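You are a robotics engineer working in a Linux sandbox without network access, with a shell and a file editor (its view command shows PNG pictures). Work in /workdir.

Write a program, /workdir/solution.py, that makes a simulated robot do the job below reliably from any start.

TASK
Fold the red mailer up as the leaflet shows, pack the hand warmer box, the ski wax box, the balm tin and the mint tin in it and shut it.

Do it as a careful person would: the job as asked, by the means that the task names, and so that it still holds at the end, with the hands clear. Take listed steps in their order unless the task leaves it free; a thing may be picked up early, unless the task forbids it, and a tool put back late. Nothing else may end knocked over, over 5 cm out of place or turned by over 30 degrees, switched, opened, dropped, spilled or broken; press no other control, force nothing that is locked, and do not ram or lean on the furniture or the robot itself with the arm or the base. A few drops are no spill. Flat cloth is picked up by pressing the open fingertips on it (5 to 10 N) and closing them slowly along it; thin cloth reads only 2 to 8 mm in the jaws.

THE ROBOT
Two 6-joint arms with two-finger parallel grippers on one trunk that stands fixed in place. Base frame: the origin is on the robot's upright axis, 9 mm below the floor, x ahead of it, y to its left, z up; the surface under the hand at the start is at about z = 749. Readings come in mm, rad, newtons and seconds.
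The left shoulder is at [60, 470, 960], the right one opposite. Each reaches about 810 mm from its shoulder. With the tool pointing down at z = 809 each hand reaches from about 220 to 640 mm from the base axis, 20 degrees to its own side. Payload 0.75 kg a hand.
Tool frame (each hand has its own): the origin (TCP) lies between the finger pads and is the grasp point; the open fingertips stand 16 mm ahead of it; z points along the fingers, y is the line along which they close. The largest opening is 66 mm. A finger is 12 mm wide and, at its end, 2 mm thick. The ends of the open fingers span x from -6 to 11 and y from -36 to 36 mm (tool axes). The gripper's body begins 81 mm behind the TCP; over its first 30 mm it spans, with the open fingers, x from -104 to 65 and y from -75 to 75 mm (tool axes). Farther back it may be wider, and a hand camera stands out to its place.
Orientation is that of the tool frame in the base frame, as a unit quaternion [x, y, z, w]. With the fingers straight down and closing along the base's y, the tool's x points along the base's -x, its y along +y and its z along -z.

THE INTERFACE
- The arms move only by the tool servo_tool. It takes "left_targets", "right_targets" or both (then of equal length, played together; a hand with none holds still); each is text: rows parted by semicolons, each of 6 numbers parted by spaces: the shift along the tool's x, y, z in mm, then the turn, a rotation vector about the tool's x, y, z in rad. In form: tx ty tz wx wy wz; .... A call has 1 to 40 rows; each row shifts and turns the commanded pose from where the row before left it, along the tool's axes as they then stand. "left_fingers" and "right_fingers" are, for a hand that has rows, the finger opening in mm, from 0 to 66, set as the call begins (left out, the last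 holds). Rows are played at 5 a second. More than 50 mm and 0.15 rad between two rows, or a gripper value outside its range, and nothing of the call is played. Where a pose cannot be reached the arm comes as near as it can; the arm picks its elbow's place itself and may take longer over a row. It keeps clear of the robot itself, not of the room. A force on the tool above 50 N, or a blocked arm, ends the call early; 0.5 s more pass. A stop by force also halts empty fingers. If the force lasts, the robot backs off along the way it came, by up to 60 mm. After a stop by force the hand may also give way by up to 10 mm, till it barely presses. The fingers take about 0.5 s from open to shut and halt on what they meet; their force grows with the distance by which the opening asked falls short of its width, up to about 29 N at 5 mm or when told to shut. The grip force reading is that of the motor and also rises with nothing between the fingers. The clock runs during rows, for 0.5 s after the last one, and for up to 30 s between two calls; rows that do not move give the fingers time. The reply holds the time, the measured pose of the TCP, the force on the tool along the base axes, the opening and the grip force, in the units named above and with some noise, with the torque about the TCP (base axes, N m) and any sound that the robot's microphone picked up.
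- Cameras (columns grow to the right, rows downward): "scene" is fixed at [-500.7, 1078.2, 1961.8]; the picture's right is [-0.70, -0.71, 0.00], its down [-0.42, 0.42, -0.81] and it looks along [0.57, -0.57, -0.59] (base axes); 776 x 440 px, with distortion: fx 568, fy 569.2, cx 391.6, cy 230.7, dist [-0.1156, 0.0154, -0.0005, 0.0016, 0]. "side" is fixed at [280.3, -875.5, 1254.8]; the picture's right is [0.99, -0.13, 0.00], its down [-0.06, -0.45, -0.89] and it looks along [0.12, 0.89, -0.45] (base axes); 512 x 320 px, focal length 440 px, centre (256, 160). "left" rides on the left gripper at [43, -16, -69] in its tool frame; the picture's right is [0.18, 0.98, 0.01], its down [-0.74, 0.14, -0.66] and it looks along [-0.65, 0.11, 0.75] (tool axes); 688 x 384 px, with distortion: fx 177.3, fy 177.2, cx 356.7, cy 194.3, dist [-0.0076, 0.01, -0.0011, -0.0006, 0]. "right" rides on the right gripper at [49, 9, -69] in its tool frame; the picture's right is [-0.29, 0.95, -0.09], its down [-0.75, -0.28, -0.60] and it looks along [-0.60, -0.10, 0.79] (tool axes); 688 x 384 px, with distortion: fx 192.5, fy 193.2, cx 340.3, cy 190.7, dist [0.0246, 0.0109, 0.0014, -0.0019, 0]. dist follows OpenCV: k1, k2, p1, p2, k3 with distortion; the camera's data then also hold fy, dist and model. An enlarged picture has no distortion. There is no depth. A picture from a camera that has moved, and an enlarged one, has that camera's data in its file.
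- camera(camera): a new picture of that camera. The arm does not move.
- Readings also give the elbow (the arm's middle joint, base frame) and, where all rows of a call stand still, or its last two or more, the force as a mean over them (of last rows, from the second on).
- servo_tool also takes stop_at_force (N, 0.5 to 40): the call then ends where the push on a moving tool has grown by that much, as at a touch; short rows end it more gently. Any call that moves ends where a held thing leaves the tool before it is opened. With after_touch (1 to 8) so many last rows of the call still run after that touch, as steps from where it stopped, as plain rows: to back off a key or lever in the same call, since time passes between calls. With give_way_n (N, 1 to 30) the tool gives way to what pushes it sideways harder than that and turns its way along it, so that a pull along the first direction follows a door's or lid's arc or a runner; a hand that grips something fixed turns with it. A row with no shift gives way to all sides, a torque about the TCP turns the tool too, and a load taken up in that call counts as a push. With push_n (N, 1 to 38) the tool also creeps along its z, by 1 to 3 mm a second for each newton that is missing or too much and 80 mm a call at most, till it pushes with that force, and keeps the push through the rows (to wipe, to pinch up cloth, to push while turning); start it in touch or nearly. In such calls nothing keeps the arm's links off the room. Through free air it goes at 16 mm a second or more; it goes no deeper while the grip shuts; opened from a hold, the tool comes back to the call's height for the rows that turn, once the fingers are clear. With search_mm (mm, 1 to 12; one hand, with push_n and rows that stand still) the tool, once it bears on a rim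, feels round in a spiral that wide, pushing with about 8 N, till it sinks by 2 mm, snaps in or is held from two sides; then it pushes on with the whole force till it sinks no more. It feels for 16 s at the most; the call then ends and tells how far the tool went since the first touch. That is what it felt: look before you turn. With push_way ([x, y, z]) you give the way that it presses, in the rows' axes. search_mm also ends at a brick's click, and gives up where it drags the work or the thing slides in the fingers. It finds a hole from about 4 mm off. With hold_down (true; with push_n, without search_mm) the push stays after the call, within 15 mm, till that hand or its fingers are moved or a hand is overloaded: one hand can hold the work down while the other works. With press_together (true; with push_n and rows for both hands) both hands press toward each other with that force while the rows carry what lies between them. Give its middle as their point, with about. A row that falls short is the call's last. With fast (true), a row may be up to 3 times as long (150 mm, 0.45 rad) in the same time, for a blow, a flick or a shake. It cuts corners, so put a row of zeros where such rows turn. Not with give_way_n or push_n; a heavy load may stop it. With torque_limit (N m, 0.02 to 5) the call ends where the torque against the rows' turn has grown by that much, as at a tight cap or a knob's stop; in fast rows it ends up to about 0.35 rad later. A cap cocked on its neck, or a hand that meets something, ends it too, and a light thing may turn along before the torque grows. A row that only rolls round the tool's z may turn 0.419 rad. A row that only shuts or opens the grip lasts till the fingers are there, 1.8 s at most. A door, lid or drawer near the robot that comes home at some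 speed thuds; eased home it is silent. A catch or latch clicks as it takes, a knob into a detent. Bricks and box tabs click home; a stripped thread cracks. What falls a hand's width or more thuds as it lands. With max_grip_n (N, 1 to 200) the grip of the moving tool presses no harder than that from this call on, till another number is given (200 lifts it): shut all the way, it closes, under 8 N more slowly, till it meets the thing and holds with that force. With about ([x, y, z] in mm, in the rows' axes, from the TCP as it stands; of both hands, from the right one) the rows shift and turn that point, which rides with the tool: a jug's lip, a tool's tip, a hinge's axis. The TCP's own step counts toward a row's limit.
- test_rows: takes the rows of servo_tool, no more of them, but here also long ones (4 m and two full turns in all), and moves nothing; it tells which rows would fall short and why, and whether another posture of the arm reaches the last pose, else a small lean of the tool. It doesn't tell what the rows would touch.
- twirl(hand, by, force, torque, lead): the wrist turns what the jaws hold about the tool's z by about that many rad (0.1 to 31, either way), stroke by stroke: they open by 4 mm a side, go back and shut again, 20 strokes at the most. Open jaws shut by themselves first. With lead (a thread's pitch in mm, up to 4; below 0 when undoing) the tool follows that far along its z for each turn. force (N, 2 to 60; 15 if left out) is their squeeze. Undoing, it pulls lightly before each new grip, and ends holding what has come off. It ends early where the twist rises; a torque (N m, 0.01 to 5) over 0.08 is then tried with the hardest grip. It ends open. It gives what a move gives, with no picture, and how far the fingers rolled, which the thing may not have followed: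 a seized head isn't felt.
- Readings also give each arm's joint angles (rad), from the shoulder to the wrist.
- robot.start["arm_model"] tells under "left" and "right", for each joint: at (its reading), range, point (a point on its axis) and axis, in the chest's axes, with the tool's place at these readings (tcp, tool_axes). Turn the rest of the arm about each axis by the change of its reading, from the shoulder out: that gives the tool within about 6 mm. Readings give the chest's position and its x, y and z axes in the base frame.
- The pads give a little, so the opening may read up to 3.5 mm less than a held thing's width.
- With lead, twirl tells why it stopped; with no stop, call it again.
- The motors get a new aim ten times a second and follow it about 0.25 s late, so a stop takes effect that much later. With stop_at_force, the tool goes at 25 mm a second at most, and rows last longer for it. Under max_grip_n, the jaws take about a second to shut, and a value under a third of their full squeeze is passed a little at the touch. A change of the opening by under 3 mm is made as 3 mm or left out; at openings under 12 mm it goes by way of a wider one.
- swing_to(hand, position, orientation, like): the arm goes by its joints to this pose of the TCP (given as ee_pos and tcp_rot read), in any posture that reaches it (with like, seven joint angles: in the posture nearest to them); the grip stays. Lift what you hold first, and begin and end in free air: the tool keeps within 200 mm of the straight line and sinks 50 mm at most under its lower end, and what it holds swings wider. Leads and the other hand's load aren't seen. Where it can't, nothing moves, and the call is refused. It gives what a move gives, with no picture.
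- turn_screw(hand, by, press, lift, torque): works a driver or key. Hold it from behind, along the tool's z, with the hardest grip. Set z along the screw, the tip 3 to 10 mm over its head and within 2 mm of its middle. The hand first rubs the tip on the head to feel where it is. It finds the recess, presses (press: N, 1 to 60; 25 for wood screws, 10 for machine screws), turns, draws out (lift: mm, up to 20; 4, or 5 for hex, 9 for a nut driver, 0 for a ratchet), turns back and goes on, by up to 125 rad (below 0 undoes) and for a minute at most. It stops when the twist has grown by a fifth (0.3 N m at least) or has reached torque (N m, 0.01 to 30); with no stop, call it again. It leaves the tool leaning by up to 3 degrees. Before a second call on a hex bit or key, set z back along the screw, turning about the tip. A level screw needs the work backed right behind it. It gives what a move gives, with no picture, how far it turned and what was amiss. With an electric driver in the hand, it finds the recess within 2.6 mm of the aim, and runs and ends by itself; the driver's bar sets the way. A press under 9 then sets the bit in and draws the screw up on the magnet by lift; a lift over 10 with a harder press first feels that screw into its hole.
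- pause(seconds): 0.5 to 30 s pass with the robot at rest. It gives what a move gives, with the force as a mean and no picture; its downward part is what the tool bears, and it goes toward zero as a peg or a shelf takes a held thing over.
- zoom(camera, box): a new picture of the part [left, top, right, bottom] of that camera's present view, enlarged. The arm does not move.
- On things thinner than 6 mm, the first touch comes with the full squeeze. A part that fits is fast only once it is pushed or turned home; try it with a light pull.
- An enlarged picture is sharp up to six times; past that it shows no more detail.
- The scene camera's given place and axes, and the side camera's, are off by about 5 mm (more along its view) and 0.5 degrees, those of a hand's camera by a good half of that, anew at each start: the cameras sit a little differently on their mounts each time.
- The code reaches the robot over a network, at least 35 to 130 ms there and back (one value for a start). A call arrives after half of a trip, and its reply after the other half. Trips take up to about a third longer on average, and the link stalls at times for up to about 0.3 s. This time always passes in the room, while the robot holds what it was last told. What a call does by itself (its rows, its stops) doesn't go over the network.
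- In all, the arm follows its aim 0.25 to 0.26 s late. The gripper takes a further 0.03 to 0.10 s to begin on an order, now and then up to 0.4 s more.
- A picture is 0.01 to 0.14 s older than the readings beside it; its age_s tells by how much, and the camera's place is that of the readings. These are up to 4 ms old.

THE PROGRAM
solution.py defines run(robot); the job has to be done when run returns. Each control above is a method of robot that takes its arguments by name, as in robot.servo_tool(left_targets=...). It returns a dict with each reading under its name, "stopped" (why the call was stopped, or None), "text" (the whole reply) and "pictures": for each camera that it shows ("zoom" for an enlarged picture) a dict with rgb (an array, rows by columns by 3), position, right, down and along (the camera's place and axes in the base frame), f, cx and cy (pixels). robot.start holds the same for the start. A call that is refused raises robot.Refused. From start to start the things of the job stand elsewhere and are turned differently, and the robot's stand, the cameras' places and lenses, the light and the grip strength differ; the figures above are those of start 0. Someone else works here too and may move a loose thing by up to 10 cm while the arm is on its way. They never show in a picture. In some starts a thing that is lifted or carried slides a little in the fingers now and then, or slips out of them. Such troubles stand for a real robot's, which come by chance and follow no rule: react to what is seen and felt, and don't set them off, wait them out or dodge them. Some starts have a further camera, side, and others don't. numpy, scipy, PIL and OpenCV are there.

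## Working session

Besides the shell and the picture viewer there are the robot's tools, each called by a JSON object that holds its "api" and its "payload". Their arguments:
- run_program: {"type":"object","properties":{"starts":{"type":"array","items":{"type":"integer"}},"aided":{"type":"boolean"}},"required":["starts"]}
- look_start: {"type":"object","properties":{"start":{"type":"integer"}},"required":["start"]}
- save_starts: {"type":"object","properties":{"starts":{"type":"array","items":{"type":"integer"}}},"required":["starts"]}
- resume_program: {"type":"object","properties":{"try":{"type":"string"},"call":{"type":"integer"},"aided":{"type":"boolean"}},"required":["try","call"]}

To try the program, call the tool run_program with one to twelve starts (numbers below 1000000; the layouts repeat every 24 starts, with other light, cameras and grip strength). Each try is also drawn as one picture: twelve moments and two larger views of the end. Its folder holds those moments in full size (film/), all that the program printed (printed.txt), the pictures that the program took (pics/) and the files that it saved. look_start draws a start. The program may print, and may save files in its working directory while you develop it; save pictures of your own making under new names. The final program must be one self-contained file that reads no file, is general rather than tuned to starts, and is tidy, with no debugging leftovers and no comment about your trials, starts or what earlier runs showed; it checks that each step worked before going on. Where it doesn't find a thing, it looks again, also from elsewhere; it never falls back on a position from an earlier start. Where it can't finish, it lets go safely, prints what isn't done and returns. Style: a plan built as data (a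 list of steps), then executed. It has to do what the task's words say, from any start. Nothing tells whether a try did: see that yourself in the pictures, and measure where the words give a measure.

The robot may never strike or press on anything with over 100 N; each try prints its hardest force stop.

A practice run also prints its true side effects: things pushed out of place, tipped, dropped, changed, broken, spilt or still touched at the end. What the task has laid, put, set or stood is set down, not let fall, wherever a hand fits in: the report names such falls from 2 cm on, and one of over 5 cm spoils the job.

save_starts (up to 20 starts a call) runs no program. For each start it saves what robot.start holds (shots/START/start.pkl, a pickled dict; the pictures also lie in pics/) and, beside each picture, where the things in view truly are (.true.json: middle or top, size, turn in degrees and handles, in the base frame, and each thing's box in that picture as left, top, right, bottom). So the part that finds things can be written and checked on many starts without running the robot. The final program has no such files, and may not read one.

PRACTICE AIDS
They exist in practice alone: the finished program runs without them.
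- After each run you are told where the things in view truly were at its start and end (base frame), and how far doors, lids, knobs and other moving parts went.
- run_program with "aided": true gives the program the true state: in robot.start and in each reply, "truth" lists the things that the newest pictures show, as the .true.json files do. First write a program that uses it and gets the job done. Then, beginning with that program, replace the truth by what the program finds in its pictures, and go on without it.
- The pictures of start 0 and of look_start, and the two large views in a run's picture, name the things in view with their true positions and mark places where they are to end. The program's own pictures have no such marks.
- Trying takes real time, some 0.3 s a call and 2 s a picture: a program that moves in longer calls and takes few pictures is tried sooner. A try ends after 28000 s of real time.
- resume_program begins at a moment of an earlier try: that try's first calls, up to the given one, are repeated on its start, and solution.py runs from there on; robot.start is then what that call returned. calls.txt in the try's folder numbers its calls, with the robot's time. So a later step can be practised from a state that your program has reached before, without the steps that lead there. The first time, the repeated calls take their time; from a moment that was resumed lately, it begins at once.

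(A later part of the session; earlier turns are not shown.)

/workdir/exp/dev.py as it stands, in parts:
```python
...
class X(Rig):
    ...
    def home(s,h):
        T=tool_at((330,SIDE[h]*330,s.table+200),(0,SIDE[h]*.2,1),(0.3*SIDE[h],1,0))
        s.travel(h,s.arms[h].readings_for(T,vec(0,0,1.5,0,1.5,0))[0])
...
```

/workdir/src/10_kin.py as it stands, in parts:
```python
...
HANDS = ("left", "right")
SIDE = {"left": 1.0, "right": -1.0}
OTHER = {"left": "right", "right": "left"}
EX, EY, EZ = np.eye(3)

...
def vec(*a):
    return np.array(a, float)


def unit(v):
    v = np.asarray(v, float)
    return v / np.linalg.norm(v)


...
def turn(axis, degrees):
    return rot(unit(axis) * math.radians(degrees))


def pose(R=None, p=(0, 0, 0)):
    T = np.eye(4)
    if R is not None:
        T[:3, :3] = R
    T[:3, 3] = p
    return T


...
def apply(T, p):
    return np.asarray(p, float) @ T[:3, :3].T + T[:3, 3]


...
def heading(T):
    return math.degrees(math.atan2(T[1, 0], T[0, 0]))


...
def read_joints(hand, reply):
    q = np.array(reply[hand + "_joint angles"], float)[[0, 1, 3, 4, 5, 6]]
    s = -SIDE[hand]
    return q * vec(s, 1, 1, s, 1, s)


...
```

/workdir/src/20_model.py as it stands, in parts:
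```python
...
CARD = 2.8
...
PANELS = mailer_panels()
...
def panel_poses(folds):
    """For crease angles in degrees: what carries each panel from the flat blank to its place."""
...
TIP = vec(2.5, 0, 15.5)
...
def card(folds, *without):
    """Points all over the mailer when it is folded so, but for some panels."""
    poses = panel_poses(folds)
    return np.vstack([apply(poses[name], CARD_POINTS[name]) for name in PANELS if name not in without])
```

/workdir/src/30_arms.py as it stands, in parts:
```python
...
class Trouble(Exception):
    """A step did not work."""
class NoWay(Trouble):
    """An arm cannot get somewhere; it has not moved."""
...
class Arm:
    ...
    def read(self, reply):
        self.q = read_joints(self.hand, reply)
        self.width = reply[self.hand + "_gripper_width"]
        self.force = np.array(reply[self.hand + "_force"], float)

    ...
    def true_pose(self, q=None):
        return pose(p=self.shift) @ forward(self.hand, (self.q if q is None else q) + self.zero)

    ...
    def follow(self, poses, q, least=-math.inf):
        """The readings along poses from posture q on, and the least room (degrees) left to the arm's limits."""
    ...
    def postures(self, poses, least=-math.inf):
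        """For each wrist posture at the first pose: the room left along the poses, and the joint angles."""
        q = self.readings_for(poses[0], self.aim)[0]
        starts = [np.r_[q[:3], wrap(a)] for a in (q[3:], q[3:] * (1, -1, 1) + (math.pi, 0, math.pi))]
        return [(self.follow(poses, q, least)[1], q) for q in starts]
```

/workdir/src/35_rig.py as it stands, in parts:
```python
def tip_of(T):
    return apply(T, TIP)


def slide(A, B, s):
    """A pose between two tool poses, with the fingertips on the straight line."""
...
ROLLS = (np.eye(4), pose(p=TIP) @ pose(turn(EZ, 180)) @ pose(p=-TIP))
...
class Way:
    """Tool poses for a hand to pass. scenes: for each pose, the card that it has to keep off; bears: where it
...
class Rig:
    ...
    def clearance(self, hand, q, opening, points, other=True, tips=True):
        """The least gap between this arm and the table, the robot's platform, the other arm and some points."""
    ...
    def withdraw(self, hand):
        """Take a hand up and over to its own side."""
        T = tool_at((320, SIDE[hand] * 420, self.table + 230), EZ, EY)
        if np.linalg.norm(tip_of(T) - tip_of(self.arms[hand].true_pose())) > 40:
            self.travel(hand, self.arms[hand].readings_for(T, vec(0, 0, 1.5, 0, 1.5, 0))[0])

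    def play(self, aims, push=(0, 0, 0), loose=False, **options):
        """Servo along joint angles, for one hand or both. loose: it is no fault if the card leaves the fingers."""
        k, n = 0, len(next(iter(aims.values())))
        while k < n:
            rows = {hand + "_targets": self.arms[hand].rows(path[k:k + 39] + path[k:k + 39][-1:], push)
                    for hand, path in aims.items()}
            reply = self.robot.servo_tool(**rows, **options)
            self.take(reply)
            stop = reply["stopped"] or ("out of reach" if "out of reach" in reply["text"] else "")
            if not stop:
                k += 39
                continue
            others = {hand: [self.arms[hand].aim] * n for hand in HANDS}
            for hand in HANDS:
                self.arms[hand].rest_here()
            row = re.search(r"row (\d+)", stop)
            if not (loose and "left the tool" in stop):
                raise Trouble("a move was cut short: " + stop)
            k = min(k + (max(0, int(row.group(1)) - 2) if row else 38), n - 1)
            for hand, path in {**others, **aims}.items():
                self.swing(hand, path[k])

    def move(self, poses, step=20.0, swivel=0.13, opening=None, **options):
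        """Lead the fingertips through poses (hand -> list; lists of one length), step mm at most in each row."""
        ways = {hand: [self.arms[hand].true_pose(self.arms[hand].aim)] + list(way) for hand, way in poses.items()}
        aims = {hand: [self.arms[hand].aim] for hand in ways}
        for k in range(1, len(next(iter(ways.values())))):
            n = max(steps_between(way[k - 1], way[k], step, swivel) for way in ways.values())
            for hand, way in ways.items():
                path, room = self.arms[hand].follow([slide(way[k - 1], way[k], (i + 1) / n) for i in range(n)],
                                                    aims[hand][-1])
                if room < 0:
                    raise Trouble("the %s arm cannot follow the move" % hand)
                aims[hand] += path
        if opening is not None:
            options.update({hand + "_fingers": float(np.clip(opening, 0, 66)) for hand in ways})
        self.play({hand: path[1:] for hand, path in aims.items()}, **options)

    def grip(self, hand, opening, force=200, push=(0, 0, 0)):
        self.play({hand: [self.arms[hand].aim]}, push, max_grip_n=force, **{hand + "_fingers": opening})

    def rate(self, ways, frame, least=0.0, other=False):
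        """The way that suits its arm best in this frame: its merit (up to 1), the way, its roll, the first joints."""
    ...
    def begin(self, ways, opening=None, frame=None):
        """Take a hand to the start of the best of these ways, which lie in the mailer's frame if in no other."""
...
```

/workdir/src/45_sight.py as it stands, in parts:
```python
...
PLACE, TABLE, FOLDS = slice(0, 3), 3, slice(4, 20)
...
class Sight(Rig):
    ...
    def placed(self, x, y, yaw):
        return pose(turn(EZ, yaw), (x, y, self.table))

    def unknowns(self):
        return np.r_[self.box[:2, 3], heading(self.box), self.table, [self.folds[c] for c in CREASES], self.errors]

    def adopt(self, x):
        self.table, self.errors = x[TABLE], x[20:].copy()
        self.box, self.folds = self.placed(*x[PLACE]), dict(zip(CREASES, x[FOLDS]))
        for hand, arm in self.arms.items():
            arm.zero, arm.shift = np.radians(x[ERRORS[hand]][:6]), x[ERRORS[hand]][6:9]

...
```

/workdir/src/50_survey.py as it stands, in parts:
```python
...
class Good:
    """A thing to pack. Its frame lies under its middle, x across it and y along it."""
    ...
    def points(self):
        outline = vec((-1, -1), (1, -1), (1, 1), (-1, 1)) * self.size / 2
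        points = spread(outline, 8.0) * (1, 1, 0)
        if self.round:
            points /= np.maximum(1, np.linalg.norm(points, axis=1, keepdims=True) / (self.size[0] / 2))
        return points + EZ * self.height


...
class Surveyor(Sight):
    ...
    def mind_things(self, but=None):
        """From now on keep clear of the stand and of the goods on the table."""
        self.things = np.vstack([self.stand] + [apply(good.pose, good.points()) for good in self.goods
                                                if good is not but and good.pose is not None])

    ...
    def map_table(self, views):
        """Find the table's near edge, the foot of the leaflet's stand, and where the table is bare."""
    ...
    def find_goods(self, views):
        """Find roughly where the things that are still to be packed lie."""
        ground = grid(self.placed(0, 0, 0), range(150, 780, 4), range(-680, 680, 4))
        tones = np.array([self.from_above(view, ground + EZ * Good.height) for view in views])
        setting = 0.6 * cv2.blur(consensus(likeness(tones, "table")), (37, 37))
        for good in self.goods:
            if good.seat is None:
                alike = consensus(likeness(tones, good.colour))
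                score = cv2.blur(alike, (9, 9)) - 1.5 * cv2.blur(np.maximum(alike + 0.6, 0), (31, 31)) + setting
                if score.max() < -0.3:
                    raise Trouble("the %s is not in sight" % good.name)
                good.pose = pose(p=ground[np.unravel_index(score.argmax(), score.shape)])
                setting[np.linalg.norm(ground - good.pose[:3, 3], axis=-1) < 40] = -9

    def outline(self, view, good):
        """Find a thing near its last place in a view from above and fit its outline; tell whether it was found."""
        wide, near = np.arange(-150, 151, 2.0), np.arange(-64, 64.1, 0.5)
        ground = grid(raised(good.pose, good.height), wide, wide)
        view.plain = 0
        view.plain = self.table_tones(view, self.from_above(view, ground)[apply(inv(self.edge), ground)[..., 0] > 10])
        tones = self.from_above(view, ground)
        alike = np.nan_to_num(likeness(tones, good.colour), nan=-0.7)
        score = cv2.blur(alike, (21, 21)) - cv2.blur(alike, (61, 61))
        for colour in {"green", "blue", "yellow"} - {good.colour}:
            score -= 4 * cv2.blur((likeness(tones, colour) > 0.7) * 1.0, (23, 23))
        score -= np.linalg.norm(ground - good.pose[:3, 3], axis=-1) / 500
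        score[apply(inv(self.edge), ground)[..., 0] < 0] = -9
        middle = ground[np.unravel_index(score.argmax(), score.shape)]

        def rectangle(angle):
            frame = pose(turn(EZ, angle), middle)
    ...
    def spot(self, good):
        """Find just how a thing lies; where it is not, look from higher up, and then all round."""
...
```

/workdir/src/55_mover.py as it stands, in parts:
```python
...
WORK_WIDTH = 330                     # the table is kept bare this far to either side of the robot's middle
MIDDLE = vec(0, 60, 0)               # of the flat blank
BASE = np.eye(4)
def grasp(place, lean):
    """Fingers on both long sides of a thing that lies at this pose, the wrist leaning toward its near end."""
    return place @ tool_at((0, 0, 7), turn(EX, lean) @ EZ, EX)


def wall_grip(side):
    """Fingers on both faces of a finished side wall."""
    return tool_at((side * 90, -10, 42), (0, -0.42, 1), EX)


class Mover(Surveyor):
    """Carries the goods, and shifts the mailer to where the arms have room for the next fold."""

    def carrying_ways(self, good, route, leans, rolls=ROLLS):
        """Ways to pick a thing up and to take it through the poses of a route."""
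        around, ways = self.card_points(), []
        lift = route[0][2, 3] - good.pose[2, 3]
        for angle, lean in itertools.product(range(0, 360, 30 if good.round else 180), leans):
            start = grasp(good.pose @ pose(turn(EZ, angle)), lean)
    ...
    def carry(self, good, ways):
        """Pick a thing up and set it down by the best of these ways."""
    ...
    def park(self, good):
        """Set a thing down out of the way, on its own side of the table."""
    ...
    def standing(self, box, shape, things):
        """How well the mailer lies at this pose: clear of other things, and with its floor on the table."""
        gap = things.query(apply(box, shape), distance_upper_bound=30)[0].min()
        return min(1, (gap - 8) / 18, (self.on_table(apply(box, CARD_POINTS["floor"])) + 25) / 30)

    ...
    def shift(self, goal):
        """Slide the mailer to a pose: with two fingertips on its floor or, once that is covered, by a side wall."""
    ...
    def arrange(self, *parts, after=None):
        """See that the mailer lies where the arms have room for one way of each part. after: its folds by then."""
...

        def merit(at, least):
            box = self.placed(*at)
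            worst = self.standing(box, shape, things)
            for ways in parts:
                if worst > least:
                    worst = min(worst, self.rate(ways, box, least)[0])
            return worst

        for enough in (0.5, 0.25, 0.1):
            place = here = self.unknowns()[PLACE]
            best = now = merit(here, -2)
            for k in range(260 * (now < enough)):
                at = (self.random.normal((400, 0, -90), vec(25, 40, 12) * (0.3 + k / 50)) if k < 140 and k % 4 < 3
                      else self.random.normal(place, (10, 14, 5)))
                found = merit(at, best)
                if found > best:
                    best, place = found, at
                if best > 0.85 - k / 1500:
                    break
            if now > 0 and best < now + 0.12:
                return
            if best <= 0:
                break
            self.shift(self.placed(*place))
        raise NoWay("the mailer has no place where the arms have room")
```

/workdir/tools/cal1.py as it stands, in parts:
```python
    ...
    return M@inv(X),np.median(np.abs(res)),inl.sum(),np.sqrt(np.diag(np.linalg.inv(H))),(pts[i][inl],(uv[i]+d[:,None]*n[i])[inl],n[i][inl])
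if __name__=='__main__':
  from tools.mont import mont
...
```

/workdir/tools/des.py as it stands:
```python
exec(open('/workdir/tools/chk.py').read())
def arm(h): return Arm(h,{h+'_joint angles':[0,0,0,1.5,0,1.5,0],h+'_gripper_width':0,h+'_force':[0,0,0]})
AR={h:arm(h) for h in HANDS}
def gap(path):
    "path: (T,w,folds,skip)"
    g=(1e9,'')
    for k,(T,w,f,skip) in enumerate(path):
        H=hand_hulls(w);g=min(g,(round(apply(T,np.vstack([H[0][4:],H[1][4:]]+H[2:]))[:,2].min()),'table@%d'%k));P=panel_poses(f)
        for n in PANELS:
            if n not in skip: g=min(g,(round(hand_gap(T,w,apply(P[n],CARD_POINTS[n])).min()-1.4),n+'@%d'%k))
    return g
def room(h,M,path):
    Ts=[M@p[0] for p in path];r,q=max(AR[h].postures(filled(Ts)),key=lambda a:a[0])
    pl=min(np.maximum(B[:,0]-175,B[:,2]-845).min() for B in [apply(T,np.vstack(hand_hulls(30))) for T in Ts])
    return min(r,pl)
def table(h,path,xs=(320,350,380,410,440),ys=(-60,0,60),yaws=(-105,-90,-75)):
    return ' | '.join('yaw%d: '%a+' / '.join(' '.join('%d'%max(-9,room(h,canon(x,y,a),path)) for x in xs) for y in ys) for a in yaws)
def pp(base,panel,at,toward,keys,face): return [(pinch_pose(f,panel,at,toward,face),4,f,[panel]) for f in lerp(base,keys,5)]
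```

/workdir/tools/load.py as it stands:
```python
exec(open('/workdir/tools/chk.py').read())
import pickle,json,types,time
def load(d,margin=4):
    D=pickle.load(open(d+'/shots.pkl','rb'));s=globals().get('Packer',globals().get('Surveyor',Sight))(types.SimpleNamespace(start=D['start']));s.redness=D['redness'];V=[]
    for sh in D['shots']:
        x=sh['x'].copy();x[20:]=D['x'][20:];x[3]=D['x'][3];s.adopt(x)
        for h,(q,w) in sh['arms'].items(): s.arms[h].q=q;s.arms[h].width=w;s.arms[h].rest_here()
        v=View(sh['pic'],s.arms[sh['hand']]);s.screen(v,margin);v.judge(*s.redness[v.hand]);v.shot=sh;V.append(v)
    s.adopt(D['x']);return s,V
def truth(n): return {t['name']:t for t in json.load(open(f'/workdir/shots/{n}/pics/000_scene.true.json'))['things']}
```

```bash
cd /workdir && python3 - <<'EOF'
s=open('src/50_survey.py').read()
s=s.replace("score = cv2.blur(alike, (9, 9)) - 1.5 * cv2.blur(np.maximum(alike + 0.6, 0), (31, 31)) + setting","score = cv2.GaussianBlur(alike, (0, 0), 3) - cv2.blur(np.maximum(alike + 0.6, 0), (45, 45)) + setting")
s=s.replace("score = cv2.blur(alike, (21, 21)) - cv2.blur(alike, (61, 61))","score = cv2.GaussianBlur(alike, (0, 0), 7) - cv2.blur(alike, (81, 81))")
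open('src/50_survey.py','w').write(s)
EOF
cat > src/25_grips.py <<'EOF'
# ---------------------------------------------------------------- ways to put the fingers on the card
# All in the mailer's frame. A side is 1 (its panels end in "+") or -1.

TAG = {1: "+", -1: "-"}
WORKER = {1: "right", -1: "left"}    # the hand on each side when the front wall faces the robot


def tool_at(tip, back, across):
    """The tool pose with its fingertips' middle at tip, its wrist toward back and its y near across."""
    z = -unit(back)
    x = unit(np.cross(across, z))
    R = np.c_[x, np.cross(z, x), z]
    return pose(R, np.asarray(tip, float) - R @ TIP)


def tip_of(T):
    return apply(T, TIP)


def backed(T, by):
    return T @ pose(p=(0, 0, -by))


def raised(T, by):
    return pose(p=(0, 0, by)) @ T


def outside_point(folds, panel, at, off=0.0):
    return apply(panel_poses(folds)[panel], (*at, -off))


def stages(folds, *keys):
    """Crease angles from these on through each key, in small steps."""
    out = [dict(folds)]
    for key in keys:
        last = out[-1]
        n = max(1, math.ceil(max(abs(angle - last[crease]) for crease, angle in key.items()) / 9))
        out += [{**last, **{c: last[c] + (angle - last[c]) * (i + 1) / n for c, angle in key.items()}} for i in range(n)]
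    return out


def sprung(angle):
    """About where a crease comes to rest after it was folded this far."""
    return 0.65 * angle - 10


def pinch_pose(folds, panel, at, toward):
    """Fingers on both faces of a panel at a point of the flat blank, the wrist toward an angle in its plane."""
    return panel_poses(folds)[panel] @ tool_at((*at, CARD / 2), turn(EZ, toward) @ EX, EZ)


def crank_pose(flap, at, angle, opening, height=0.0):
    """One fingertip just inside a flap's crease, the other out at its edge, the hand tipped with the flap."""
    axis = PANELS[flap][2]
    inward, R = np.cross(axis, EZ), turn(axis, angle)
    pivot = vec(*at, CARD + height + 2 * max(0.0, math.sin(math.radians(angle)))) + 3 * inward
    return tool_at(pivot - R @ inward * opening / 2, R @ EZ, R @ inward)


def scoop_pose(side, x, z, slope, skew=0.0):
    """Fingers above and below a side strip, the wrist outward and up by slope, and toward the front by skew."""
    R = turn(-side * EY, slope)
    return tool_at((side * x, 0, z), R @ EX * side - skew * EY, R @ EZ)


def straddle(side, outer, top, inner):
    """One fingertip behind the inner wall and one behind the outer wall of a side strip: the pose and the opening."""
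    folds = {"outer" + TAG[side]: outer, "top" + TAG[side]: top, "inner" + TAG[side]: inner}
    touch = outside_point(folds, "inner" + TAG[side], (side * 188, -8))
    R = turn(side * EY, min(56, 180 - outer - (top + inner) / 2))
    across, normal = R @ EX * side, panel_poses(folds)["outer" + TAG[side]][:3, 2]
    opening = (outside_point(folds, "outer" + TAG[side], (side * 120, 0)) - touch) @ normal / (across @ normal + 1e-9)
    opening = opening if 0 < opening < 55 and outer >= 80 else 55
    skew = np.interp(outer + top + inner, (200, 260), (0, 0.42))
    return tool_at(touch + across * opening / 2, R @ EZ - skew * EY, across), opening


def wall_grip(side, height=42.0, opening=9.0, lean=0.0):
    """Fingers down both faces of a rolled side wall, the outer one on it."""
    R = turn(side * EY, lean)
    return tool_at(vec(side * 94.7, -8, height) - R @ EX * side * opening / 2, R @ EZ - 0.42 * EY, R @ EX * side)
EOF
python3 - <<'EOF'
s=open('/workdir/src/35_rig.py').read()
s=s.replace('''def tip_of(T):
    return apply(T, TIP)


''','')
open('/workdir/src/35_rig.py','w').write(s)
s=open('/workdir/src/55_mover.py').read()
i=s.index('def wall_grip');j=s.index('class Mover')
open('/workdir/src/55_mover.py','w').write(s[:i]+s[j:])
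EOF
cat > src/60_folds.py <<'EOF'
# ---------------------------------------------------------------- folding the walls

class Folder(Mover):
    """The moves that make a tray of the blank. The mailer is so light that it always has to be held."""

    def __init__(self, robot):
        super().__init__(robot)
        self.latched = set()         # the sides whose tab has clicked home

    def pinching(self, hand, panel, at, toward, *keys, rolls=ROLLS):
        """A way to take a panel by its faces, with the hand set as for the first key, and to lead it through the rest."""
        folds = stages({**self.folds, **keys[0]}, *keys[1:])
        poses = [pinch_pose(f, panel, at, toward) for f in folds]
        first = pose(p=tip_of(pinch_pose(self.folds, panel, at, toward)) - tip_of(poses[0])) @ poses[0]
        return Way(hand, [backed(first, 40), first, *poses, backed(poses[-1], 40)], 6,
                   [card(f, panel) for f in [self.folds] * 2 + folds + folds[-1:]], rolls=rolls,
                   note={crease: folds[-1][crease] for key in keys for crease in key})

    def pinch(self, ways, opening=26):
        """Take hold by the best of these ways of pinching."""
        way = self.begin(ways, opening)
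        self.work({way.hand: way.poses[1:2]}, step=8)
        self.work({way.hand: [way.poses[2]] * 3}, opening=0, max_grip_n=200)
        if not 0.8 < self.arms[way.hand].width < 4.5:
            raise Trouble("the fingers missed the card")
        return way

    def lead_on(self, way):
        self.folds.update(way.note)
        self.work({way.hand: way.poses[2:-1]})

    def let_go(self, hand, opening=26, by=40):
        arm = self.arms[hand]
        self.grip(hand, opening)
        self.move({hand: [backed(arm.true_pose(arm.aim), by)]}, step=12)

    def fold(self, ways):
        way = self.pinch(ways)
        self.lead_on(way)
        self.let_go(way.hand)
        return way

    def pressing(self, side, x):
        """A way to hold the blank down by two fingertips on a side strip."""
        T = tool_at((side * x, 0, CARD + 2), (side * 0.4, 0, 1), EY)
        return Way(WORKER[side], [backed(T, 40), T], 50, [card(self.folds, *strip(side))] * 2, bears=(side * x, -25, 0))

    def press(self, way):
        self.begin([way])
        self.work({way.hand: [backed(way.poses[1], 8)]})
        self.work({way.hand: way.poses[1:]}, step=3)
        self.work({way.hand: way.poses[1:]}, push=(0, 0, -8))

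    def clamping(self, side):
        """A way to hold the mailer by a finished side wall."""
        return Way(WORKER[side], [backed(wall_grip(side), 40), wall_grip(side)], 30)

    def clamp(self, way):
        self.begin([way])
        self.work({way.hand: way.poses[1:]}, step=8)
        self.grip(way.hand, 0, 20)
        if not 5 < self.arms[way.hand].width < 13:
            raise Trouble("the fingers missed the side wall")
        self.work({way.hand: way.poses[1:]}, push=(0, 0, -3))

    def alone(self, ways, after=None):
        """Make room for a move of one hand; gives the way that is best then."""
        self.arrange(ways, after=after)
        way = self.rate(ways, self.box, -0.2)[1]
        self.withdraw(OTHER[way.hand])
        return [way]

    def crank(self, flap, places, length, top=50):
        """Lift a flat flap off the table: one fingertip pins the card at the crease, the other draws the edge up."""
        opening, push = min(66, length + 10), (0, 0, -12)
        around = card(self.folds, *[c for c, T in panel_poses(self.folds).items() if T[2, 2] > 0.98], flap)
        way = self.begin(self.alone([
            Way(hand, [crank_pose(flap, at, angle, opening, height) for angle, height in ((-2.2, 25), (-2.2, 0), (top, 0))],
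                opening, [around] * 3, bears=(*at, 0), note=at) for at in places for hand in HANDS]))
        hand, (above, down, _) = way.hand, way.poses
        self.work({hand: [raised(down, 8)]})
        self.work({hand: [down]}, step=3)
        self.work({hand: [down]}, push=push)
        self.work({hand: [down] * 3}, push=push, opening=0, max_grip_n=9)
        width = self.arms[hand].width
        if abs(width - length - 2) > 8:
            raise Trouble("the fingertip missed the edge of the " + flap)
        self.folds[flap] = sprung(top)
        self.work({hand: [crank_pose(flap, way.note, angle, width) for angle in np.linspace(5, top, 8)]}, push=push)
        self.work({hand: [crank_pose(flap, way.note, top, width)] * 3}, opening=66)
        self.work({hand: [crank_pose(flap, way.note, top, width, 10), crank_pose(flap, way.note, 20, width, 45)]})
        self.look(hand, flap)

    def flatten_front(self):
        """Press the front wall down over the floor, so that it springs back no farther than upright."""
        def behind(angle, up=46):
            lean = np.interp(angle, (40, 100), (50, 15))
            at = outside_point({"front": angle}, "front", (0, -51.5 - up), 5.6 * abs(math.sin(math.radians(angle + lean))))
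            return tool_at(at, turn(EX, lean) @ EZ, EX)

        now = self.folds["front"]
        poses = [behind(angle, np.interp(angle, (now, 105), (54, 46))) for angle in np.linspace(now, 135, 8)]
        poses = [pose(p=(0, -30, 0)) @ poses[0]] + poses
        push, hold = Way("right", poses, 40, rolls=ROLLS[:1]), self.pressing(-1, 180)
        self.arrange([push], [hold])
        self.withdraw("right")
        self.press(hold)
        self.begin([push])
        self.work({"right": poses[1:]}, step=8)
        self.folds["front"] = sprung(146)
        for force in (0, 10, 20):
            self.work({"right": [behind(145 + force * 0.6)]}, step=3, push=(0, 0, -force))
        self.work({"right": [behind(angle) for angle in range(140, 89, -10)] + [pose(p=(0, -35, 20)) @ behind(90)]}, step=8)
        self.let_go("left", 50)
        self.look("right", "front", "front ear+", "front ear-")

    def raise_front(self):
        if self.folds["front"] < 12:
            self.crank("front", [(45, -51.5), (-45, -51.5)], 57.2)
        elif self.folds["front"] < 55:
            keys = {"front": max(50, self.folds["front"])}, {"front": 132}, {"front": 82}
            ways = [self.pinching(hand, "front", (-45 * SIDE[hand], -91), -90, *keys) for hand in HANDS]
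            self.look(self.fold(self.alone(ways)).hand, "front")
        else:
            self.flatten_front()

    def raise_back(self):
        """The back wall has no free edge, so it is led up by an ear."""
        ear, back = "back ear+", self.folds["back"]
        if back < 25 and self.folds[ear] < 13:
            return self.crank(ear, [(90, 73)], 46.5)
        if back < 25:
            keys = {ear: 60}, {ear: 30, "back": 40}, {ear: 0, "back": 95}, {ear: 10, "back": 60}
        else:
            keys = {ear: 10, "back": max(58, back)}, {ear: 0, "back": 80}, {"back": 140}, {"back": 78}
        ways = [self.pinching("right", ear, (118, 87), 45, *keys)]
        self.look(self.fold(self.alone(ways)).hand, "back", ear)

    def fold_ears(self, side):
        """Sweep both ears of a side far in with the shut fingertips, while the other hand holds a wall."""
        def sweep(wall, y):
            def at(angle, out):
                return outside_point({wall: walls[wall], ear: angle}, ear, (side * (90 + out), y), 2)

            ear = wall + " ear" + TAG[side]
            first = min(self.folds[ear], 20)
            tips = [at(first - 22, 70), at(first - 35, 40)] + [at(angle, 35) for angle in np.linspace(first, 150, 11)]
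            return [tool_at(p, (side, 0, 1), EY) for p in tips + [at(110, 35), at(80, 38), (side * 155, 0, 30)]]

        hand = WORKER[side]
        if self.latched:
            walls, hold = self.folds, self.clamping(-side)
        else:
            walls = {"front": 88, "back": self.folds["back"]}
            hold = self.pinching(OTHER[hand], "front", (-side * 45, -85), -90 - side * 20, {}, {"front": 88})
        way = Way(hand, sweep("back", 71.5) + sweep("front", -71.5), 0)
        self.arrange([way], [hold])
        self.withdraw(hand)
        if self.latched:
            self.clamp(hold)
        else:
            self.lead_on(self.pinch([hold]))
        self.begin([way])
        self.folds.update(dict.fromkeys(ears(side), sprung(140)))
        self.work({hand: way.poses[1:]}, step=10)
        self.let_go(hold.hand)
        self.look(hand, *ears(side), "back")

    def crease_strip(self, side):
        """Slide the fingers along a side strip to its top crease, and fold both that and the strip's foot."""
        def at_top(outer, slope, out=57.0, skew=0.25):
            x, _, z = turn(-EY, outer) @ EX * out + (93.3, 0, 1.4)
            return scoop_pose(side, x, z, slope, skew)

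        hand = WORKER[side]
        scoop = [scoop_pose(side, x, z, 45) for x, z in ((230, 34), (224, 13), (198, 13), (175, 40))] + [at_top(35, 45, skew=0)]
        bend = [at_top(50, 52, skew=0), at_top(68, 68, skew=0), at_top(85, 85), at_top(70, 92, 58), at_top(50, 100, 59),
                at_top(30, 108, 60), at_top(10, 112, 60), at_top(30, 105, 60), at_top(45, 98, 60)]
        way = Way(hand, scoop + bend + [backed(bend[-1], 75)], 22)
        way.scenes = [card(self.folds, *strip(side))] * len(way.poses)
        hold = self.clamping(-side) if self.latched else self.pressing(-side, 130)
        self.arrange([way], [hold])
        self.withdraw(hand)
        (self.clamp if self.latched else self.press)(hold)
        self.begin([way])
        self.work({hand: scoop[1:]}, step=8)
        self.grip(hand, 0)
        if not 0.8 < self.arms[hand].width < 4.5:
            raise Trouble("the fingers missed the side strip")
        self.folds.update(zip(strip(side), (34, 49, 12)))
        self.work({hand: bend})
        self.let_go(hand, 24, 75)
        self.let_go(hold.hand, hold.opening)
        self.look(hand, *strip(side))

    def roll_strip(self, side):
        """Raise a side strip and roll it in over the ears till its tab clicks home. The ears are low enough only
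        while the front and back walls stand upright, so the other hand holds up the back wall."""
        hand, (outer, top, inner) = WORKER[side], (self.folds[c] for c in strip(side))
        rise = [straddle(side, *angles) for angles in np.linspace((min(outer, 70) - 12, top, inner), (82, top + 12, inner), 6)]
        roll = [straddle(side, 88, max(top, 75), inner + 3)] + [straddle(side, 90, 90, angle)
                                                              for angle in np.linspace(inner + 6, 79, 6)]
        way = Way(hand, [backed(rise[0][0], 15)] + [T for T, _ in rise + roll] + [wall_grip(side, 17, lean=-10)], 55)
        way.scenes = [card({**self.folds, "back": 90}, *strip(side), *ears(side), "floor")] * len(way.poses)
        if self.latched:
            hold = self.clamping(-side)
        else:
            ear = "back ear" + TAG[-side]
            hold = self.pinching(OTHER[hand], ear, (-side * 117, 87), 90 + side * 34, {}, {ear: 80, "back": 72},
                                 {"back": 90})
        self.arrange([way], [hold])
        self.withdraw(hand)
        if self.latched:
            self.clamp(hold)
        else:
            self.work({hold.hand: self.pinch([hold]).poses[2:-3]})
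        self.begin([way], rise[-1][1])
        self.work({hand: [T for T, _ in rise]}, step=10, loose=True)
        if not self.latched:
            self.work({hold.hand: hold.poses[-3:-1]})
        self.heard = ""
        for T, opening in roll:
            self.work({hand: [T]}, opening=opening, step=8, loose=True, max_grip_n=15)
        self.seat_tab(side)
        self.let_go(hold.hand, 28)
        self.look(hand, *strip(side), *ears(-side), "front", "back")

    def seat_tab(self, side):
        """Squeeze a rolled wall at its foot, rock it and press it down, till its tab is heard to click."""
        def work(T, **options):
            self.work({WORKER[side]: [T] * 3}, step=3, loose=True, **options)

        for lean in (-8, -12, -15):
            work(wall_grip(side, 28, 26), opening=26)
            work(wall_grip(side, 17, 28))
            work(wall_grip(side, 17, 14), opening=0, max_grip_n=20)
            if "click" not in self.heard:
                work(wall_grip(side, 17, lean=lean))
            work(wall_grip(side, 15), push=(0, 0, -22))
            work(wall_grip(side, 16))
            if "click" in self.heard:
                self.latched.add(side)
                self.folds.update(dict.fromkeys([*strip(side), *ears(side), "front", "back"], 90))
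                break
        else:
            self.folds.update(zip(strip(side), (50, 50, 60)))
        work(wall_grip(side, 17), opening=26)
        self.work({WORKER[side]: [backed(wall_grip(side, 17), 75)]}, loose=True)

    def roll_side(self, side):
        outer, top, inner = strip(side)
        if self.folds[outer] < 15 and min(self.folds[ear] for ear in ears(side)) < 55:
            self.fold_ears(side)
        elif self.folds[outer] + self.folds[top] + self.folds[inner] < 11:
            self.crank(inner, [(side * 158.1, -25), (side * 158.1, 25)], 55.1, 44)
        elif self.folds[top] + self.folds[inner] < 42:
            self.crease_strip(side)
        else:
            self.roll_strip(side)


def strip(side):
    return [name + TAG[side] for name in ("outer", "top", "inner")]


def ears(side):
    return [name + TAG[side] for name in ("front ear", "back ear")]
EOF
cat > src/65_packer.py <<'EOF'
# ---------------------------------------------------------------- packing and shutting

class Packer(Folder):
    """The moves that fill the tray and shut its lid."""

    def in_the_way(self):
        return [good for good in self.goods
                if good.seat is None and np.abs(apply(good.pose, good.points())[:, 1]).min() < WORK_WIDTH]

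    def clear_table(self):
        for good in sorted(self.in_the_way(), key=lambda good: -abs(good.pose[1, 3])):
            self.spot(good)
            try:
                self.park(good)
            except NoWay:
                continue

    def pack(self, good, side, under=None):
        """Lay a thing in one half of the tray, lengthwise from front to back."""
        z = CARD + (Good.height if under else 0)
        x = under.seat[0, 3] if under else side * (53.5 - good.size[0] / 2)
        seat, high = pose(p=(x, 2, z)), 72 - z
        self.spot(good)
        hand = HANDS[int(good.pose[1, 3] < 0)]
        route = [pose(p=(-SIDE[hand] * 190, -25, 72)), pose(p=(x, -10, 72)), raised(seat, high), seat]
        self.arrange([Way(hand, [grasp(T, 21) for T in route], 60, rolls=ROLLS[:1])])
        ways = self.carrying_ways(good, [self.box @ T for T in route], (22, 27), ROLLS[:1])
        self.mind_things(but=good)
        if not self.rate(ways, BASE)[1]:
            return self.park(good)
        self.carry(good, ways)
        good.pose, good.seat = None, seat
        self.mind_things()
        self.look(hand)

    def wing_pinching(self, side, *keys):
        return self.pinching(WORKER[side], "wing" + TAG[side], (side * 114, 172), 90 - side * 55, {}, *keys,
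                             rolls=[ROLLS[side < 0]])

    def fold_flaps(self):
        """Fold the tuck flap and the lid's wings in, each while the other hand holds a wing."""
        right, left = (self.wing_pinching(side, {"wing" + TAG[side]: 112}, {"wing" + TAG[side]: 60}) for side in (1, -1))
        tuck = self.pinching("left", "tuck", (-58, 240), 158, {}, {"tuck": 128}, {"tuck": 74})
        ways = [way for way, crease in ((tuck, "tuck"), (left, "wing-")) if self.folds[crease] < 40]
        self.arrange([right], *([way] for way in ways))
        self.withdraw("left")
        self.pinch([right])
        if tuck in ways:
            self.fold([tuck])
        self.lead_on(self.pinch([left]))
        self.lead_on(right)
        for hand in HANDS:
            self.let_go(hand)
        self.look("right", "tuck", "wing+", "wing-")

    def shut(self):
        """Lower the lid with its wings held in till the side walls keep them; then bend the tuck flap in behind the
        front wall and press the lid down."""
        def pinned(lid, wing):
            return pinch_pose({**self.folds, "lid": lid, "wing-": wing}, "wing-", (-118, 165), 133)

        def poked(lid, wing, off=0):
            at = outside_point({**self.folds, "lid": lid, "wing+": wing}, "wing+", (118, 172), 2.5 + off)
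            return tool_at(at, (0.8, 0, 0.6), EY)

        def astride(lid, tuck, out=35, opening=None, slope=None):
            folds = {**self.folds, "lid": lid, "tuck": tuck}
            on_tuck, on_lid = outside_point(folds, "tuck", (25, 208.5 + out)), outside_point(folds, "lid", (25, 175.5))
            across = unit(on_tuck - on_lid) if slope is None else turn(EX, slope) @ -EY
            opening = opening or np.linalg.norm(on_tuck - on_lid)
            return tool_at(on_lid + across * opening / 2, np.cross(across, EX) + 0.25 * EX, across), opening

        lid, wing, tuck = self.folds["lid"], self.folds["wing-"], max(60, self.folds["tuck"])
        lids = np.linspace(lid, 34, 5)[1:]
        pins = [pinned(lid, max(wing, angle)) for angle in (65, 85, 95, 96, 96)] + [pinned(a, 95) for a in lids]
        pokes = [poked(lid, angle) for angle in (45, 60, 80, 100, 115)] + [poked(a, 115) for a in lids]
        closing = ([astride(*angles) for angles in ((34, tuck), (40, tuck + 5), (45, 88), (49, 102), (53, 116), (60, 117),
                                                    (65, 114), (70, 106, 28))]
                   + [astride(a, 90, opening=opening, slope=slope)
                      for a, opening, slope in ((70, 50, 20), (70, 66, 20), (80, 66, 8), (90, 66, 0))])
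        first, last = pinned(lid, wing), closing[-1][0]
        pin = Way("left", [backed(first, 35), first, first] + pins, 20, rolls=ROLLS[1:])
        poke = Way("right", [poked(lid, min(40, self.folds["wing+"]), 15)] + pokes, 0, rolls=ROLLS[:1])
        close = Way("right", [backed(closing[0][0], 35)] + [T for T, _ in closing], closing[0][1])
        self.arrange([pin], [close], [poke])
        self.withdraw("right")
        self.pinch([pin], 22)
        self.begin([poke])
        self.work({"left": pins, "right": pokes}, step=6, loose=True)
        self.work({"left": [pinned(34, 91)] * 2, "right": [poked(34, 88), poked(34, 88, 40)]}, loose=True)
        self.folds.update({"lid": 34, "wing+": 88, "wing-": 90})
        self.begin([close])
        self.work({"right": close.poses[1:2]}, step=6)
        self.let_go("left", 12, 25)
        self.work({"left": [pose(p=(-50, 0, 20)) @ backed(pinned(34, 90), 25)]})
        for T, opening in closing[1:]:
            self.work({"right": [T]}, opening=opening, step=6, loose=True, max_grip_n=15)
        self.work({"right": [last] * 2}, push=(0, 0, -10))
        self.folds.update({"lid": 90, "tuck": 90})
        self.work({"right": [raised(last, 60)]})
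        self.look("right", "lid", "tuck", "wing+", "wing-")
EOF
cat > tools/fake.py <<'EOF'
"""Kinematic stand-in for the robot: runs the plan on recorded maps. usage: fake.py START"""
exec(open('/workdir/tools/load.py').read())
import traceback
class Fake:
    class Refused(Exception): pass
    def __init__(s,p): s.q={h:p.arms[h].q for h in HANDS};s.w={h:66. for h in HANDS};s.t=0
    def reply(s,**k):
        r=dict(stopped=None,text='click')
        for h in HANDS:
            g=-SIDE[h];r[h+'_joint angles']=np.insert(s.q[h]*[g,1,1,g,1,g],2,0);r[h+'_gripper_width']=s.w[h];r[h+'_force']=[0,0,0]
        return r
    pause=reply
    def swing_to(s,hand,position,orientation,like):
        s.q[hand]=read_joints(hand,{hand+'_joint angles':like});s.t+=3;return s.reply()
    def servo_tool(s,**k):
        for h in HANDS:
            if h+'_targets' in k:
                s.q[h]=P.arms[h].aim;s.t+=.5+.2*k[h+'_targets'].count(';');s.w[h]=k.get(h+'_fingers',s.w[h])
                if k.get(h+'_fingers')==0:
                    f=sys._getframe()
                    while f:
                        n=f.f_code.co_name;L=f.f_locals
                        if n=='travel': break
                        w={'crank':lambda:L['length']+2,'carry':lambda:L['good'].size[0]-1,'pinch':lambda:2,'clamp':lambda:8.5,'crease_strip':lambda:2,'shift':lambda:8.5,'seat_tab':lambda:8.5}.get(n)
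                        if w: s.w[h]=w();break
                        f=f.f_back
        return s.reply()
def setup(n):
    global P
    P,V=load(glob.glob(f'/workdir/runs/05[5-9]_start{n}')[0],upto=30);T=truth(n);V=V[:22:2]+V[22:30];P.find_goods(V);P.map_table(V)
    for g in P.goods: t=T[g.name];g.pose=P.placed(*t['centre'][:2],t['yaw']+90);g.size=vec(*t['size'][1::-1])
    P.mind_things();P.robot=Fake(P)
    def look(h,*a): P.withdraw(OTHER[h]);P.withdraw(h)
    P.look=look;P.spot=lambda g:look('left');P.glance=lambda *a:None
    sh=P.shift;P.shift=lambda goal:(print('   shift',goal[:2,3].round(),round(heading(goal))),sh(goal))
    return P
def step(name,*a):
    t=time.time()
    try: getattr(P,name)(*a);print(name,[getattr(x,'name',x) for x in a],'ok t=%d cpu=%d'%(P.robot.t,time.time()-t))
    except Trouble as e: print(name,'FAIL',e,[(f.name,f.lineno) for f in traceback.extract_tb(e.__traceback__)][1:]);sys.exit()
if __name__=='__main__':
    setup(int(sys.argv[1]))
    step('clear_table');print([g.pose[:2,3].round() for g in P.goods])
    for k in range(3): step('raise_front')
    for b in (0,42,64): step('raise_back');P.folds['back']=b
    for sd in (-1,1): step('fold_ears',sd)
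    for sd in (1,1,1,-1,-1,-1): step('roll_side',sd)
    G=P.goods
    for a in ((G[0],-1),(G[1],1),(G[2],-1,G[0]),(G[3],1,G[1])):
        while a[0].seat is None: step('pack',*a)
    step('fold_flaps');step('shut')
EOF
python3 - <<'EOF'
s=open('/workdir/tools/load.py').read()
s=s.replace("def load(d,margin=4):","def load(d,margin=4,upto=None):").replace("for sh in D['shots']:","for sh in D['shots'][:upto]:").replace("    s.adopt(D['x']);return s,V","    return s,V")
open('/workdir/tools/load.py','w').write(s)
EOF
(timeout 550 python3 tools/fake.py 16 > /tmp/a.txt 2>&1 &  timeout 550 python3 tools/fake.py 21 > /tmp/b.txt 2>&1; wait); cat /tmp/a.txt /tmp/b.txt
```

```text
clear_table [] ok t=50 cpu=0
[array([335., 385.]), array([ 400., -410.]), array([ 500., -410.]), array([460., 410.])]
Traceback (most recent call last):
  File "/workdir/tools/fake.py", line 44, in <module>
    for k in range(3): step('raise_front')
                       ~~~~^^^^^^^^^^^^^^^
  File "/workdir/tools/fake.py", line 39, in step
    try: getattr(P,name)(*a);print(name,[getattr(x,'name',x) for x in a],'ok t=%d cpu=%d'%(P.robot.t,time.time()-t))
         ~~~~~~~~~~~~~~~^^^^
  File "/workdir/src/60_folds.py", line 119, in raise_front
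    self.crank("front", [(45, -51.5), (-45, -51.5)], 57.2)
    ~~~~~~~~~~^^^^^^^^^^^^^^^^^^^^^^^^^^^^^^^^^^^^^^^^^^^^
  File "/workdir/src/60_folds.py", line 76, in crank
    around = card(self.folds, *[c for c, T in panel_poses(self.folds).items() if T[2, 2] > 0.98], flap)
  File "/workdir/src/20_model.py", line 113, in card
    return np.vstack([apply(poses[name], CARD_POINTS[name]) for name in PANELS if name not in without])
           ~~~~~~~~~^^^^^^^^^^^^^^^^^^^^^^^^^^^^^^^^^^^^^^^^^^^^^^^^^^^^^^^^^^^^^^^^^^^^^^^^^^^^^^^^^^^
ValueError: need at least one array to concatenate
clear_table [] ok t=34 cpu=0
[array([ 374., -428.]), array([540., 410.]), array([440., 410.]), array([ 511., -485.])]
Traceback (most recent call last):
  File "/workdir/tools/fake.py", line 44, in <module>
    for k in range(3): step('raise_front')
                       ~~~~^^^^^^^^^^^^^^^
  File "/workdir/tools/fake.py", line 39, in step
    try: getattr(P,name)(*a);print(name,[getattr(x,'name',x) for x in a],'ok t=%d cpu=%d'%(P.robot.t,time.time()-t))
         ~~~~~~~~~~~~~~~^^^^
  File "/workdir/src/60_folds.py", line 119, in raise_front
    self.crank("front", [(45, -51.5), (-45, -51.5)], 57.2)
    ~~~~~~~~~~^^^^^^^^^^^^^^^^^^^^^^^^^^^^^^^^^^^^^^^^^^^^
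  File "/workdir/src/60_folds.py", line 76, in crank
    around = card(self.folds, *[c for c, T in panel_poses(self.folds).items() if T[2, 2] > 0.98], flap)
  File "/workdir/src/20_model.py", line 113, in card
    return np.vstack([apply(poses[name], CARD_POINTS[name]) for name in PANELS if name not in without])
           ~~~~~~~~~^^^^^^^^^^^^^^^^^^^^^^^^^^^^^^^^^^^^^^^^^^^^^^^^^^^^^^^^^^^^^^^^^^^^^^^^^^^^^^^^^^^
ValueError: need at least one array to concatenate
```

```bash
cd /workdir && sed -i 's/    return np.vstack(\[apply(poses\[name\], CARD_POINTS\[name\]) for name in PANELS if name not in without\])/    return np.vstack([NOTHING] + [apply(poses[name], CARD_POINTS[name]) for name in PANELS if name not in without])/' src/20_model.py && sed -i '/^NOTHING = /d' src/35_rig.py && sed -i 's/^EX, EY, EZ = np.eye(3)/EX, EY, EZ = np.eye(3)\nNOTHING = np.zeros((0, 3))/' src/10_kin.py && cat > f2.sh <<'EOF'
cd /workdir; export OMP_NUM_THREADS=1 OPENBLAS_NUM_THREADS=1; (timeout 550 python3 -u tools/fake.py $1 > /tmp/a.txt 2>&1 &  timeout 550 python3 -u tools/fake.py $2 > /tmp/b.txt 2>&1; wait); for f in a b; do tail -n 60 /tmp/$f.txt | grep -v '\^\^' | cut -c1-220 | tr '\n' ';' ; echo; done
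EOF
chmod +x f2.sh; ./f2.sh 16 21
```

```text
clear_table [] ok t=50 cpu=0;[array([335., 385.]), array([ 400., -410.]), array([ 500., -410.]), array([460., 410.])];   shift [ 331. -117.] -78;raise_front [] ok t=79 cpu=0;   shift [ 431. -146.] -105;raise_front [] ok t=113 cpu=0;   shift [388.  -6.] -92;raise_front [] ok t=157 cpu=0;   shift [ 348. -162.] -52;raise_back [] ok t=189 cpu=0;   shift [ 401. -108.] -113;raise_back [] ok t=223 cpu=0;raise_back [] ok t=250 cpu=1;   shift [356. -20.] -84;fold_ears [-1] ok t=304 cpu=0;fold_ears [1] ok t=338 cpu=0;roll_side FAIL the mailer has no place where the arms have room [('roll_side', 255), ('crank', 77), ('alone', 68), ('arrange', 138)];
clear_table [] ok t=34 cpu=0;[array([ 374., -428.]), array([540., 410.]), array([440., 410.]), array([ 511., -485.])];   shift [ 471. -146.] 74;raise_front [] ok t=66 cpu=0;   shift [427.  57.] -55;raise_front [] ok t=105 cpu=0;   shift [407.   6.] -96;raise_front [] ok t=150 cpu=0;   shift [ 360. -188.] -115;raise_back [] ok t=183 cpu=0;   shift [427. -90.] -116;raise_back [] ok t=218 cpu=0;raise_back [] ok t=242 cpu=0;   shift [403.   3.] -85;fold_ears [-1] ok t=290 cpu=0;fold_ears [1] ok t=324 cpu=0;roll_side FAIL the mailer has no place where the arms have room [('roll_side', 255), ('crank', 77), ('alone', 68), ('arrange', 138)];
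```

```bash
cd /workdir && python3 - <<'EOF'
s=open('src/55_mover.py').read()
i=s.index("        def merit(at, least):")
s=s[:i]+'''        def merit(at, least):
            box = self.placed(*at)
            worst = min(0.8, self.standing(box, shape, things))
            for ways in parts:
                if worst > least:
                    worst = min(worst, self.rate(ways, box, least)[0])
            return worst

        for enough in (0.45, 0.25, 0.1, 0):
            place = self.unknowns()[PLACE]
            now = merit(place, -2)
            best = now - 0.2
            for k in range(400 * (now < enough)):
                at = (self.random.normal(WORK_PLACE, LEEWAY * (0.3 + k / 80)) if k < 240 and k % 4 < 3
                      else self.random.normal(place, LEEWAY / 3))
                detour = 0.04 * np.linalg.norm((at - WORK_PLACE) / LEEWAY)
                found = merit(at, best + detour) - detour
                if found > best + 1e-6:
                    best, place = found, at
            if now > 0 and best < now + 0.05:
                return
            if merit(place, 0) <= 0:
                break
            self.shift(self.placed(*place))
        raise NoWay("the mailer has no place where the arms have room")
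'''
s=s.replace('MIDDLE = vec(0, 60, 0) ','WORK_PLACE, LEEWAY = vec(395, -25, -95), vec(25, 40, 12)      # x, y and turn of the mailer that suit both arms\nMIDDLE = vec(0, 60, 0) ')
open('src/55_mover.py','w').write(s)
s=open('tools/fake.py').read()
s=s.replace("def step(name,*a):",'''def why(ways,box):
    o=[]
    for w in ways:
        arm=P.arms[w.hand]
        for i,roll in enumerate(w.rolls):
            room,q=max(arm.postures(box@w.dense@roll),key=lambda a:a[0]);path=arm.follow(box@w.poses@roll,q)[0]
            c=[P.clearance(w.hand,at,w.opening,np.vstack([apply(box,sc),P.things]),False,False) for at,sc in zip(path,w.scenes)]
            o+=['%s%d room %.0f gap %.0f@%d'%(w.hand[0],i,room,min(c),np.argmin(c))]
    return ', '.join(o)
def step(name,*a):''').replace("    return P\n",'''    ar=P.arrange
    def arrange(*parts,**k):
        try: ar(*parts,**k)
        except NoWay: print([why(w,P.box) for w in parts]);raise
        print('%s'%np.round([10*P.rate(w,P.box,-1)[0] for w in parts]),end=' ')
    P.arrange=arrange
    return P
''')
open('tools/fake.py','w').write(s)
EOF
./f2.sh 16 21
```

```text
clear_table [] ok t=50 cpu=0;[array([335., 385.]), array([ 400., -410.]), array([ 500., -410.]), array([460., 410.])];   shift [378. -67.] -108;[8.] raise_front [] ok t=80 cpu=0;   shift [419. -75.] -122;[9.] raise_front [] ok t=112 cpu=1;   shift [394. -27.] -95;[ 9. 10.] raise_front [] ok t=154 cpu=0;   shift [ 342. -146.] -106;[8.] raise_back [] ok t=184 cpu=0;[5.] raise_back [] ok t=203 cpu=0;   shift [394. -26.] -95;[6.] raise_back [] ok t=243 cpu=4;   shift [389. -15.] -85;[10. 10.] fold_ears [-1] ok t=289 cpu=2;[10. 10.] fold_ears [1] ok t=322 cpu=0;['l0 room -100 gap -11@2, l1 room -99 gap -11@2, r0 room 16 gap -11@2, r1 room 16 gap -11@2, l0 room -113 gap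 -13@2, l1 room -112 gap -12@2, r0 room 9 gap -15@2, r1 room 10 gap -13@2'];roll_side FAIL the mailer has no place where the arms have room [('roll_side', 255), ('crank', 77), ('alone', 68), ('arrange', 38), ('arrange', 139)];
clear_table [] ok t=34 cpu=0;[array([ 374., -428.]), array([540., 410.]), array([440., 410.]), array([ 511., -485.])];   shift [373. -66.] -102;[8.] raise_front [] ok t=73 cpu=0;   shift [418. -68.] -121;[8.] raise_front [] ok t=106 cpu=1;   shift [395. -24.] -95;[ 9. 10.] raise_front [] ok t=151 cpu=0;   shift [ 347. -145.] -104;[8.] raise_back [] ok t=181 cpu=0;[5.] raise_back [] ok t=200 cpu=0;   shift [396. -25.] -95;[6.] raise_back [] ok t=240 cpu=4;[ 9. 10.] fold_ears [-1] ok t=273 cpu=0;[10. 10.] fold_ears [1] ok t=306 cpu=0;['l0 room -97 gap -11@2, l1 room -96 gap -11@2, r0 room 17 gap -11@2, r1 room 18 gap -11@2, l0 room -114 gap -12@1, l1 room -112 gap -11@1, r0 room 12 gap -15@2, r1 room 13 gap -13@2'];roll_side FAIL the mailer has no place where the arms have room [('roll_side', 255), ('crank', 77), ('alone', 68), ('arrange', 38), ('arrange', 139)];
```

```bash
cd /workdir && python3 - <<'EOF'
s=open('src/60_folds.py').read()
s=s.replace('''        elif self.folds[outer] + self.folds[top] + self.folds[inner] < 11:
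            self.crank(inner, [(side * 158.1, -25), (side * 158.1, 25)], 55.1, 44)
''','''        elif self.folds[outer] + self.folds[top] + self.folds[inner] < 7:
            self.lift_strip(side, 30)
''').replace('''    def raise_back(self):''','''    def lift_strip(self, side, top=46):
        self.crank("inner" + TAG[side], [(side * 158.1, 25), (side * 158.1, -25)], 55.1, top)

    def raise_back(self):''')
open('src/60_folds.py','w').write(s)
s=open('tools/fake.py').read()
s=s.replace("    for b in (0,42,64)","    for sd in (-1,1): step('lift_strip',sd)\n    for b in (0,42,64)").replace("(1,1,1,-1,-1,-1)","(1,1,-1,-1)")
open('tools/fake.py','w').write(s)
EOF
./f2.sh 16 21 | sed 's/.*ok t=1[45][0-9] cpu=.;//'
```

```text
   shift [380.   4.] -98;[7.] lift_strip [-1] ok t=182 cpu=1;[6.] lift_strip [1] ok t=196 cpu=0;   shift [ 340. -148.] -101;[8.] raise_back [] ok t=228 cpu=0;[8.] raise_back [] ok t=246 cpu=0;[3.] raise_back [] ok t=267 cpu=4;   shift [384. -23.] -86;[ 8. 10.] fold_ears [-1] ok t=320 cpu=2;[10. 10.] fold_ears [1] ok t=353 cpu=0;[ 3. 10.] roll_side [1] ok t=383 cpu=3;[1. 9.] roll_side [1] ok t=425 cpu=4;['l0 room -27 gap -2@9, l1 room 23 gap -14@11', 'r0 room 38 gap 49@1, r1 room 38 gap 82@0'];roll_side FAIL the mailer has no place where the arms have room [('roll_side', 260), ('crease_strip', 185), ('arrange', 38), ('arrange', 139)];
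   shift [392.   8.] -94;[7.] lift_strip [-1] ok t=179 cpu=1;[6.] lift_strip [1] ok t=193 cpu=0;   shift [ 345. -146.] -100;[8.] raise_back [] ok t=225 cpu=0;[7.] raise_back [] ok t=243 cpu=0;[3.] raise_back [] ok t=265 cpu=5;   shift [395. -26.] -95;[ 9. 10.] fold_ears [-1] ok t=316 cpu=0;[10. 10.] fold_ears [1] ok t=350 cpu=0;[ 3. 10.] roll_side [1] ok t=379 cpu=3;[1. 9.] roll_side [1] ok t=421 cpu=4;   shift [470.  42.] -53;[ 2. 10.] roll_side FAIL the left arm cannot follow the move [('roll_side', 260), ('crease_strip', 194), ('work', 213), ('move', 175)];
```

```bash
cd /workdir && sed -i 's/tool_at((side \* x, 0, z), R @ EX/tool_at((side * x, -22, z), R @ EX/' src/25_grips.py && cat > /tmp/t5.py <<'EOF'
exec(open('/workdir/tools/des.py').read())
side=1
W=[straddle(side,*a) for a in np.linspace((22,49,12),(82,61,12),6)]+[straddle(side,88,75,15)]+[straddle(side,90,90,a) for a in np.linspace(18,79,6)]+[(wall_grip(side,17,lean=-10),9)]
for b in (64,90):
  f={'front':85,'back':b,'front ear+':80,'back ear+':80}
  for R in ROLLS: print(b,[gap([(T@R,w,f,strip(1)+ears(1)+['floor'])])[0] for T,w in W],table('right',[(T@R,) for T,w in W],xs=(360,400,440),ys=(-20,),yaws=(-90,)))
EOF
python3 /tmp/t5.py
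```

```text
64 [18, 29, 37, 40, 34, 27, 24, 22, 27, 23, 19, 14, 10, -3] yaw-90: -9 -9 -9
64 [18, 29, 37, 40, 40, 33, 20, 16, 25, 26, 21, 17, 13, 1] yaw-90: 16 20 25
90 [18, 29, 37, 33, 18, 3, -11, -15, -10, -3, 4, 10, 10, -3] yaw-90: -9 -9 -9
90 [18, 29, 37, 32, 27, 21, 19, 18, 18, 20, 16, 10, 2, 1] yaw-90: 16 20 25
```

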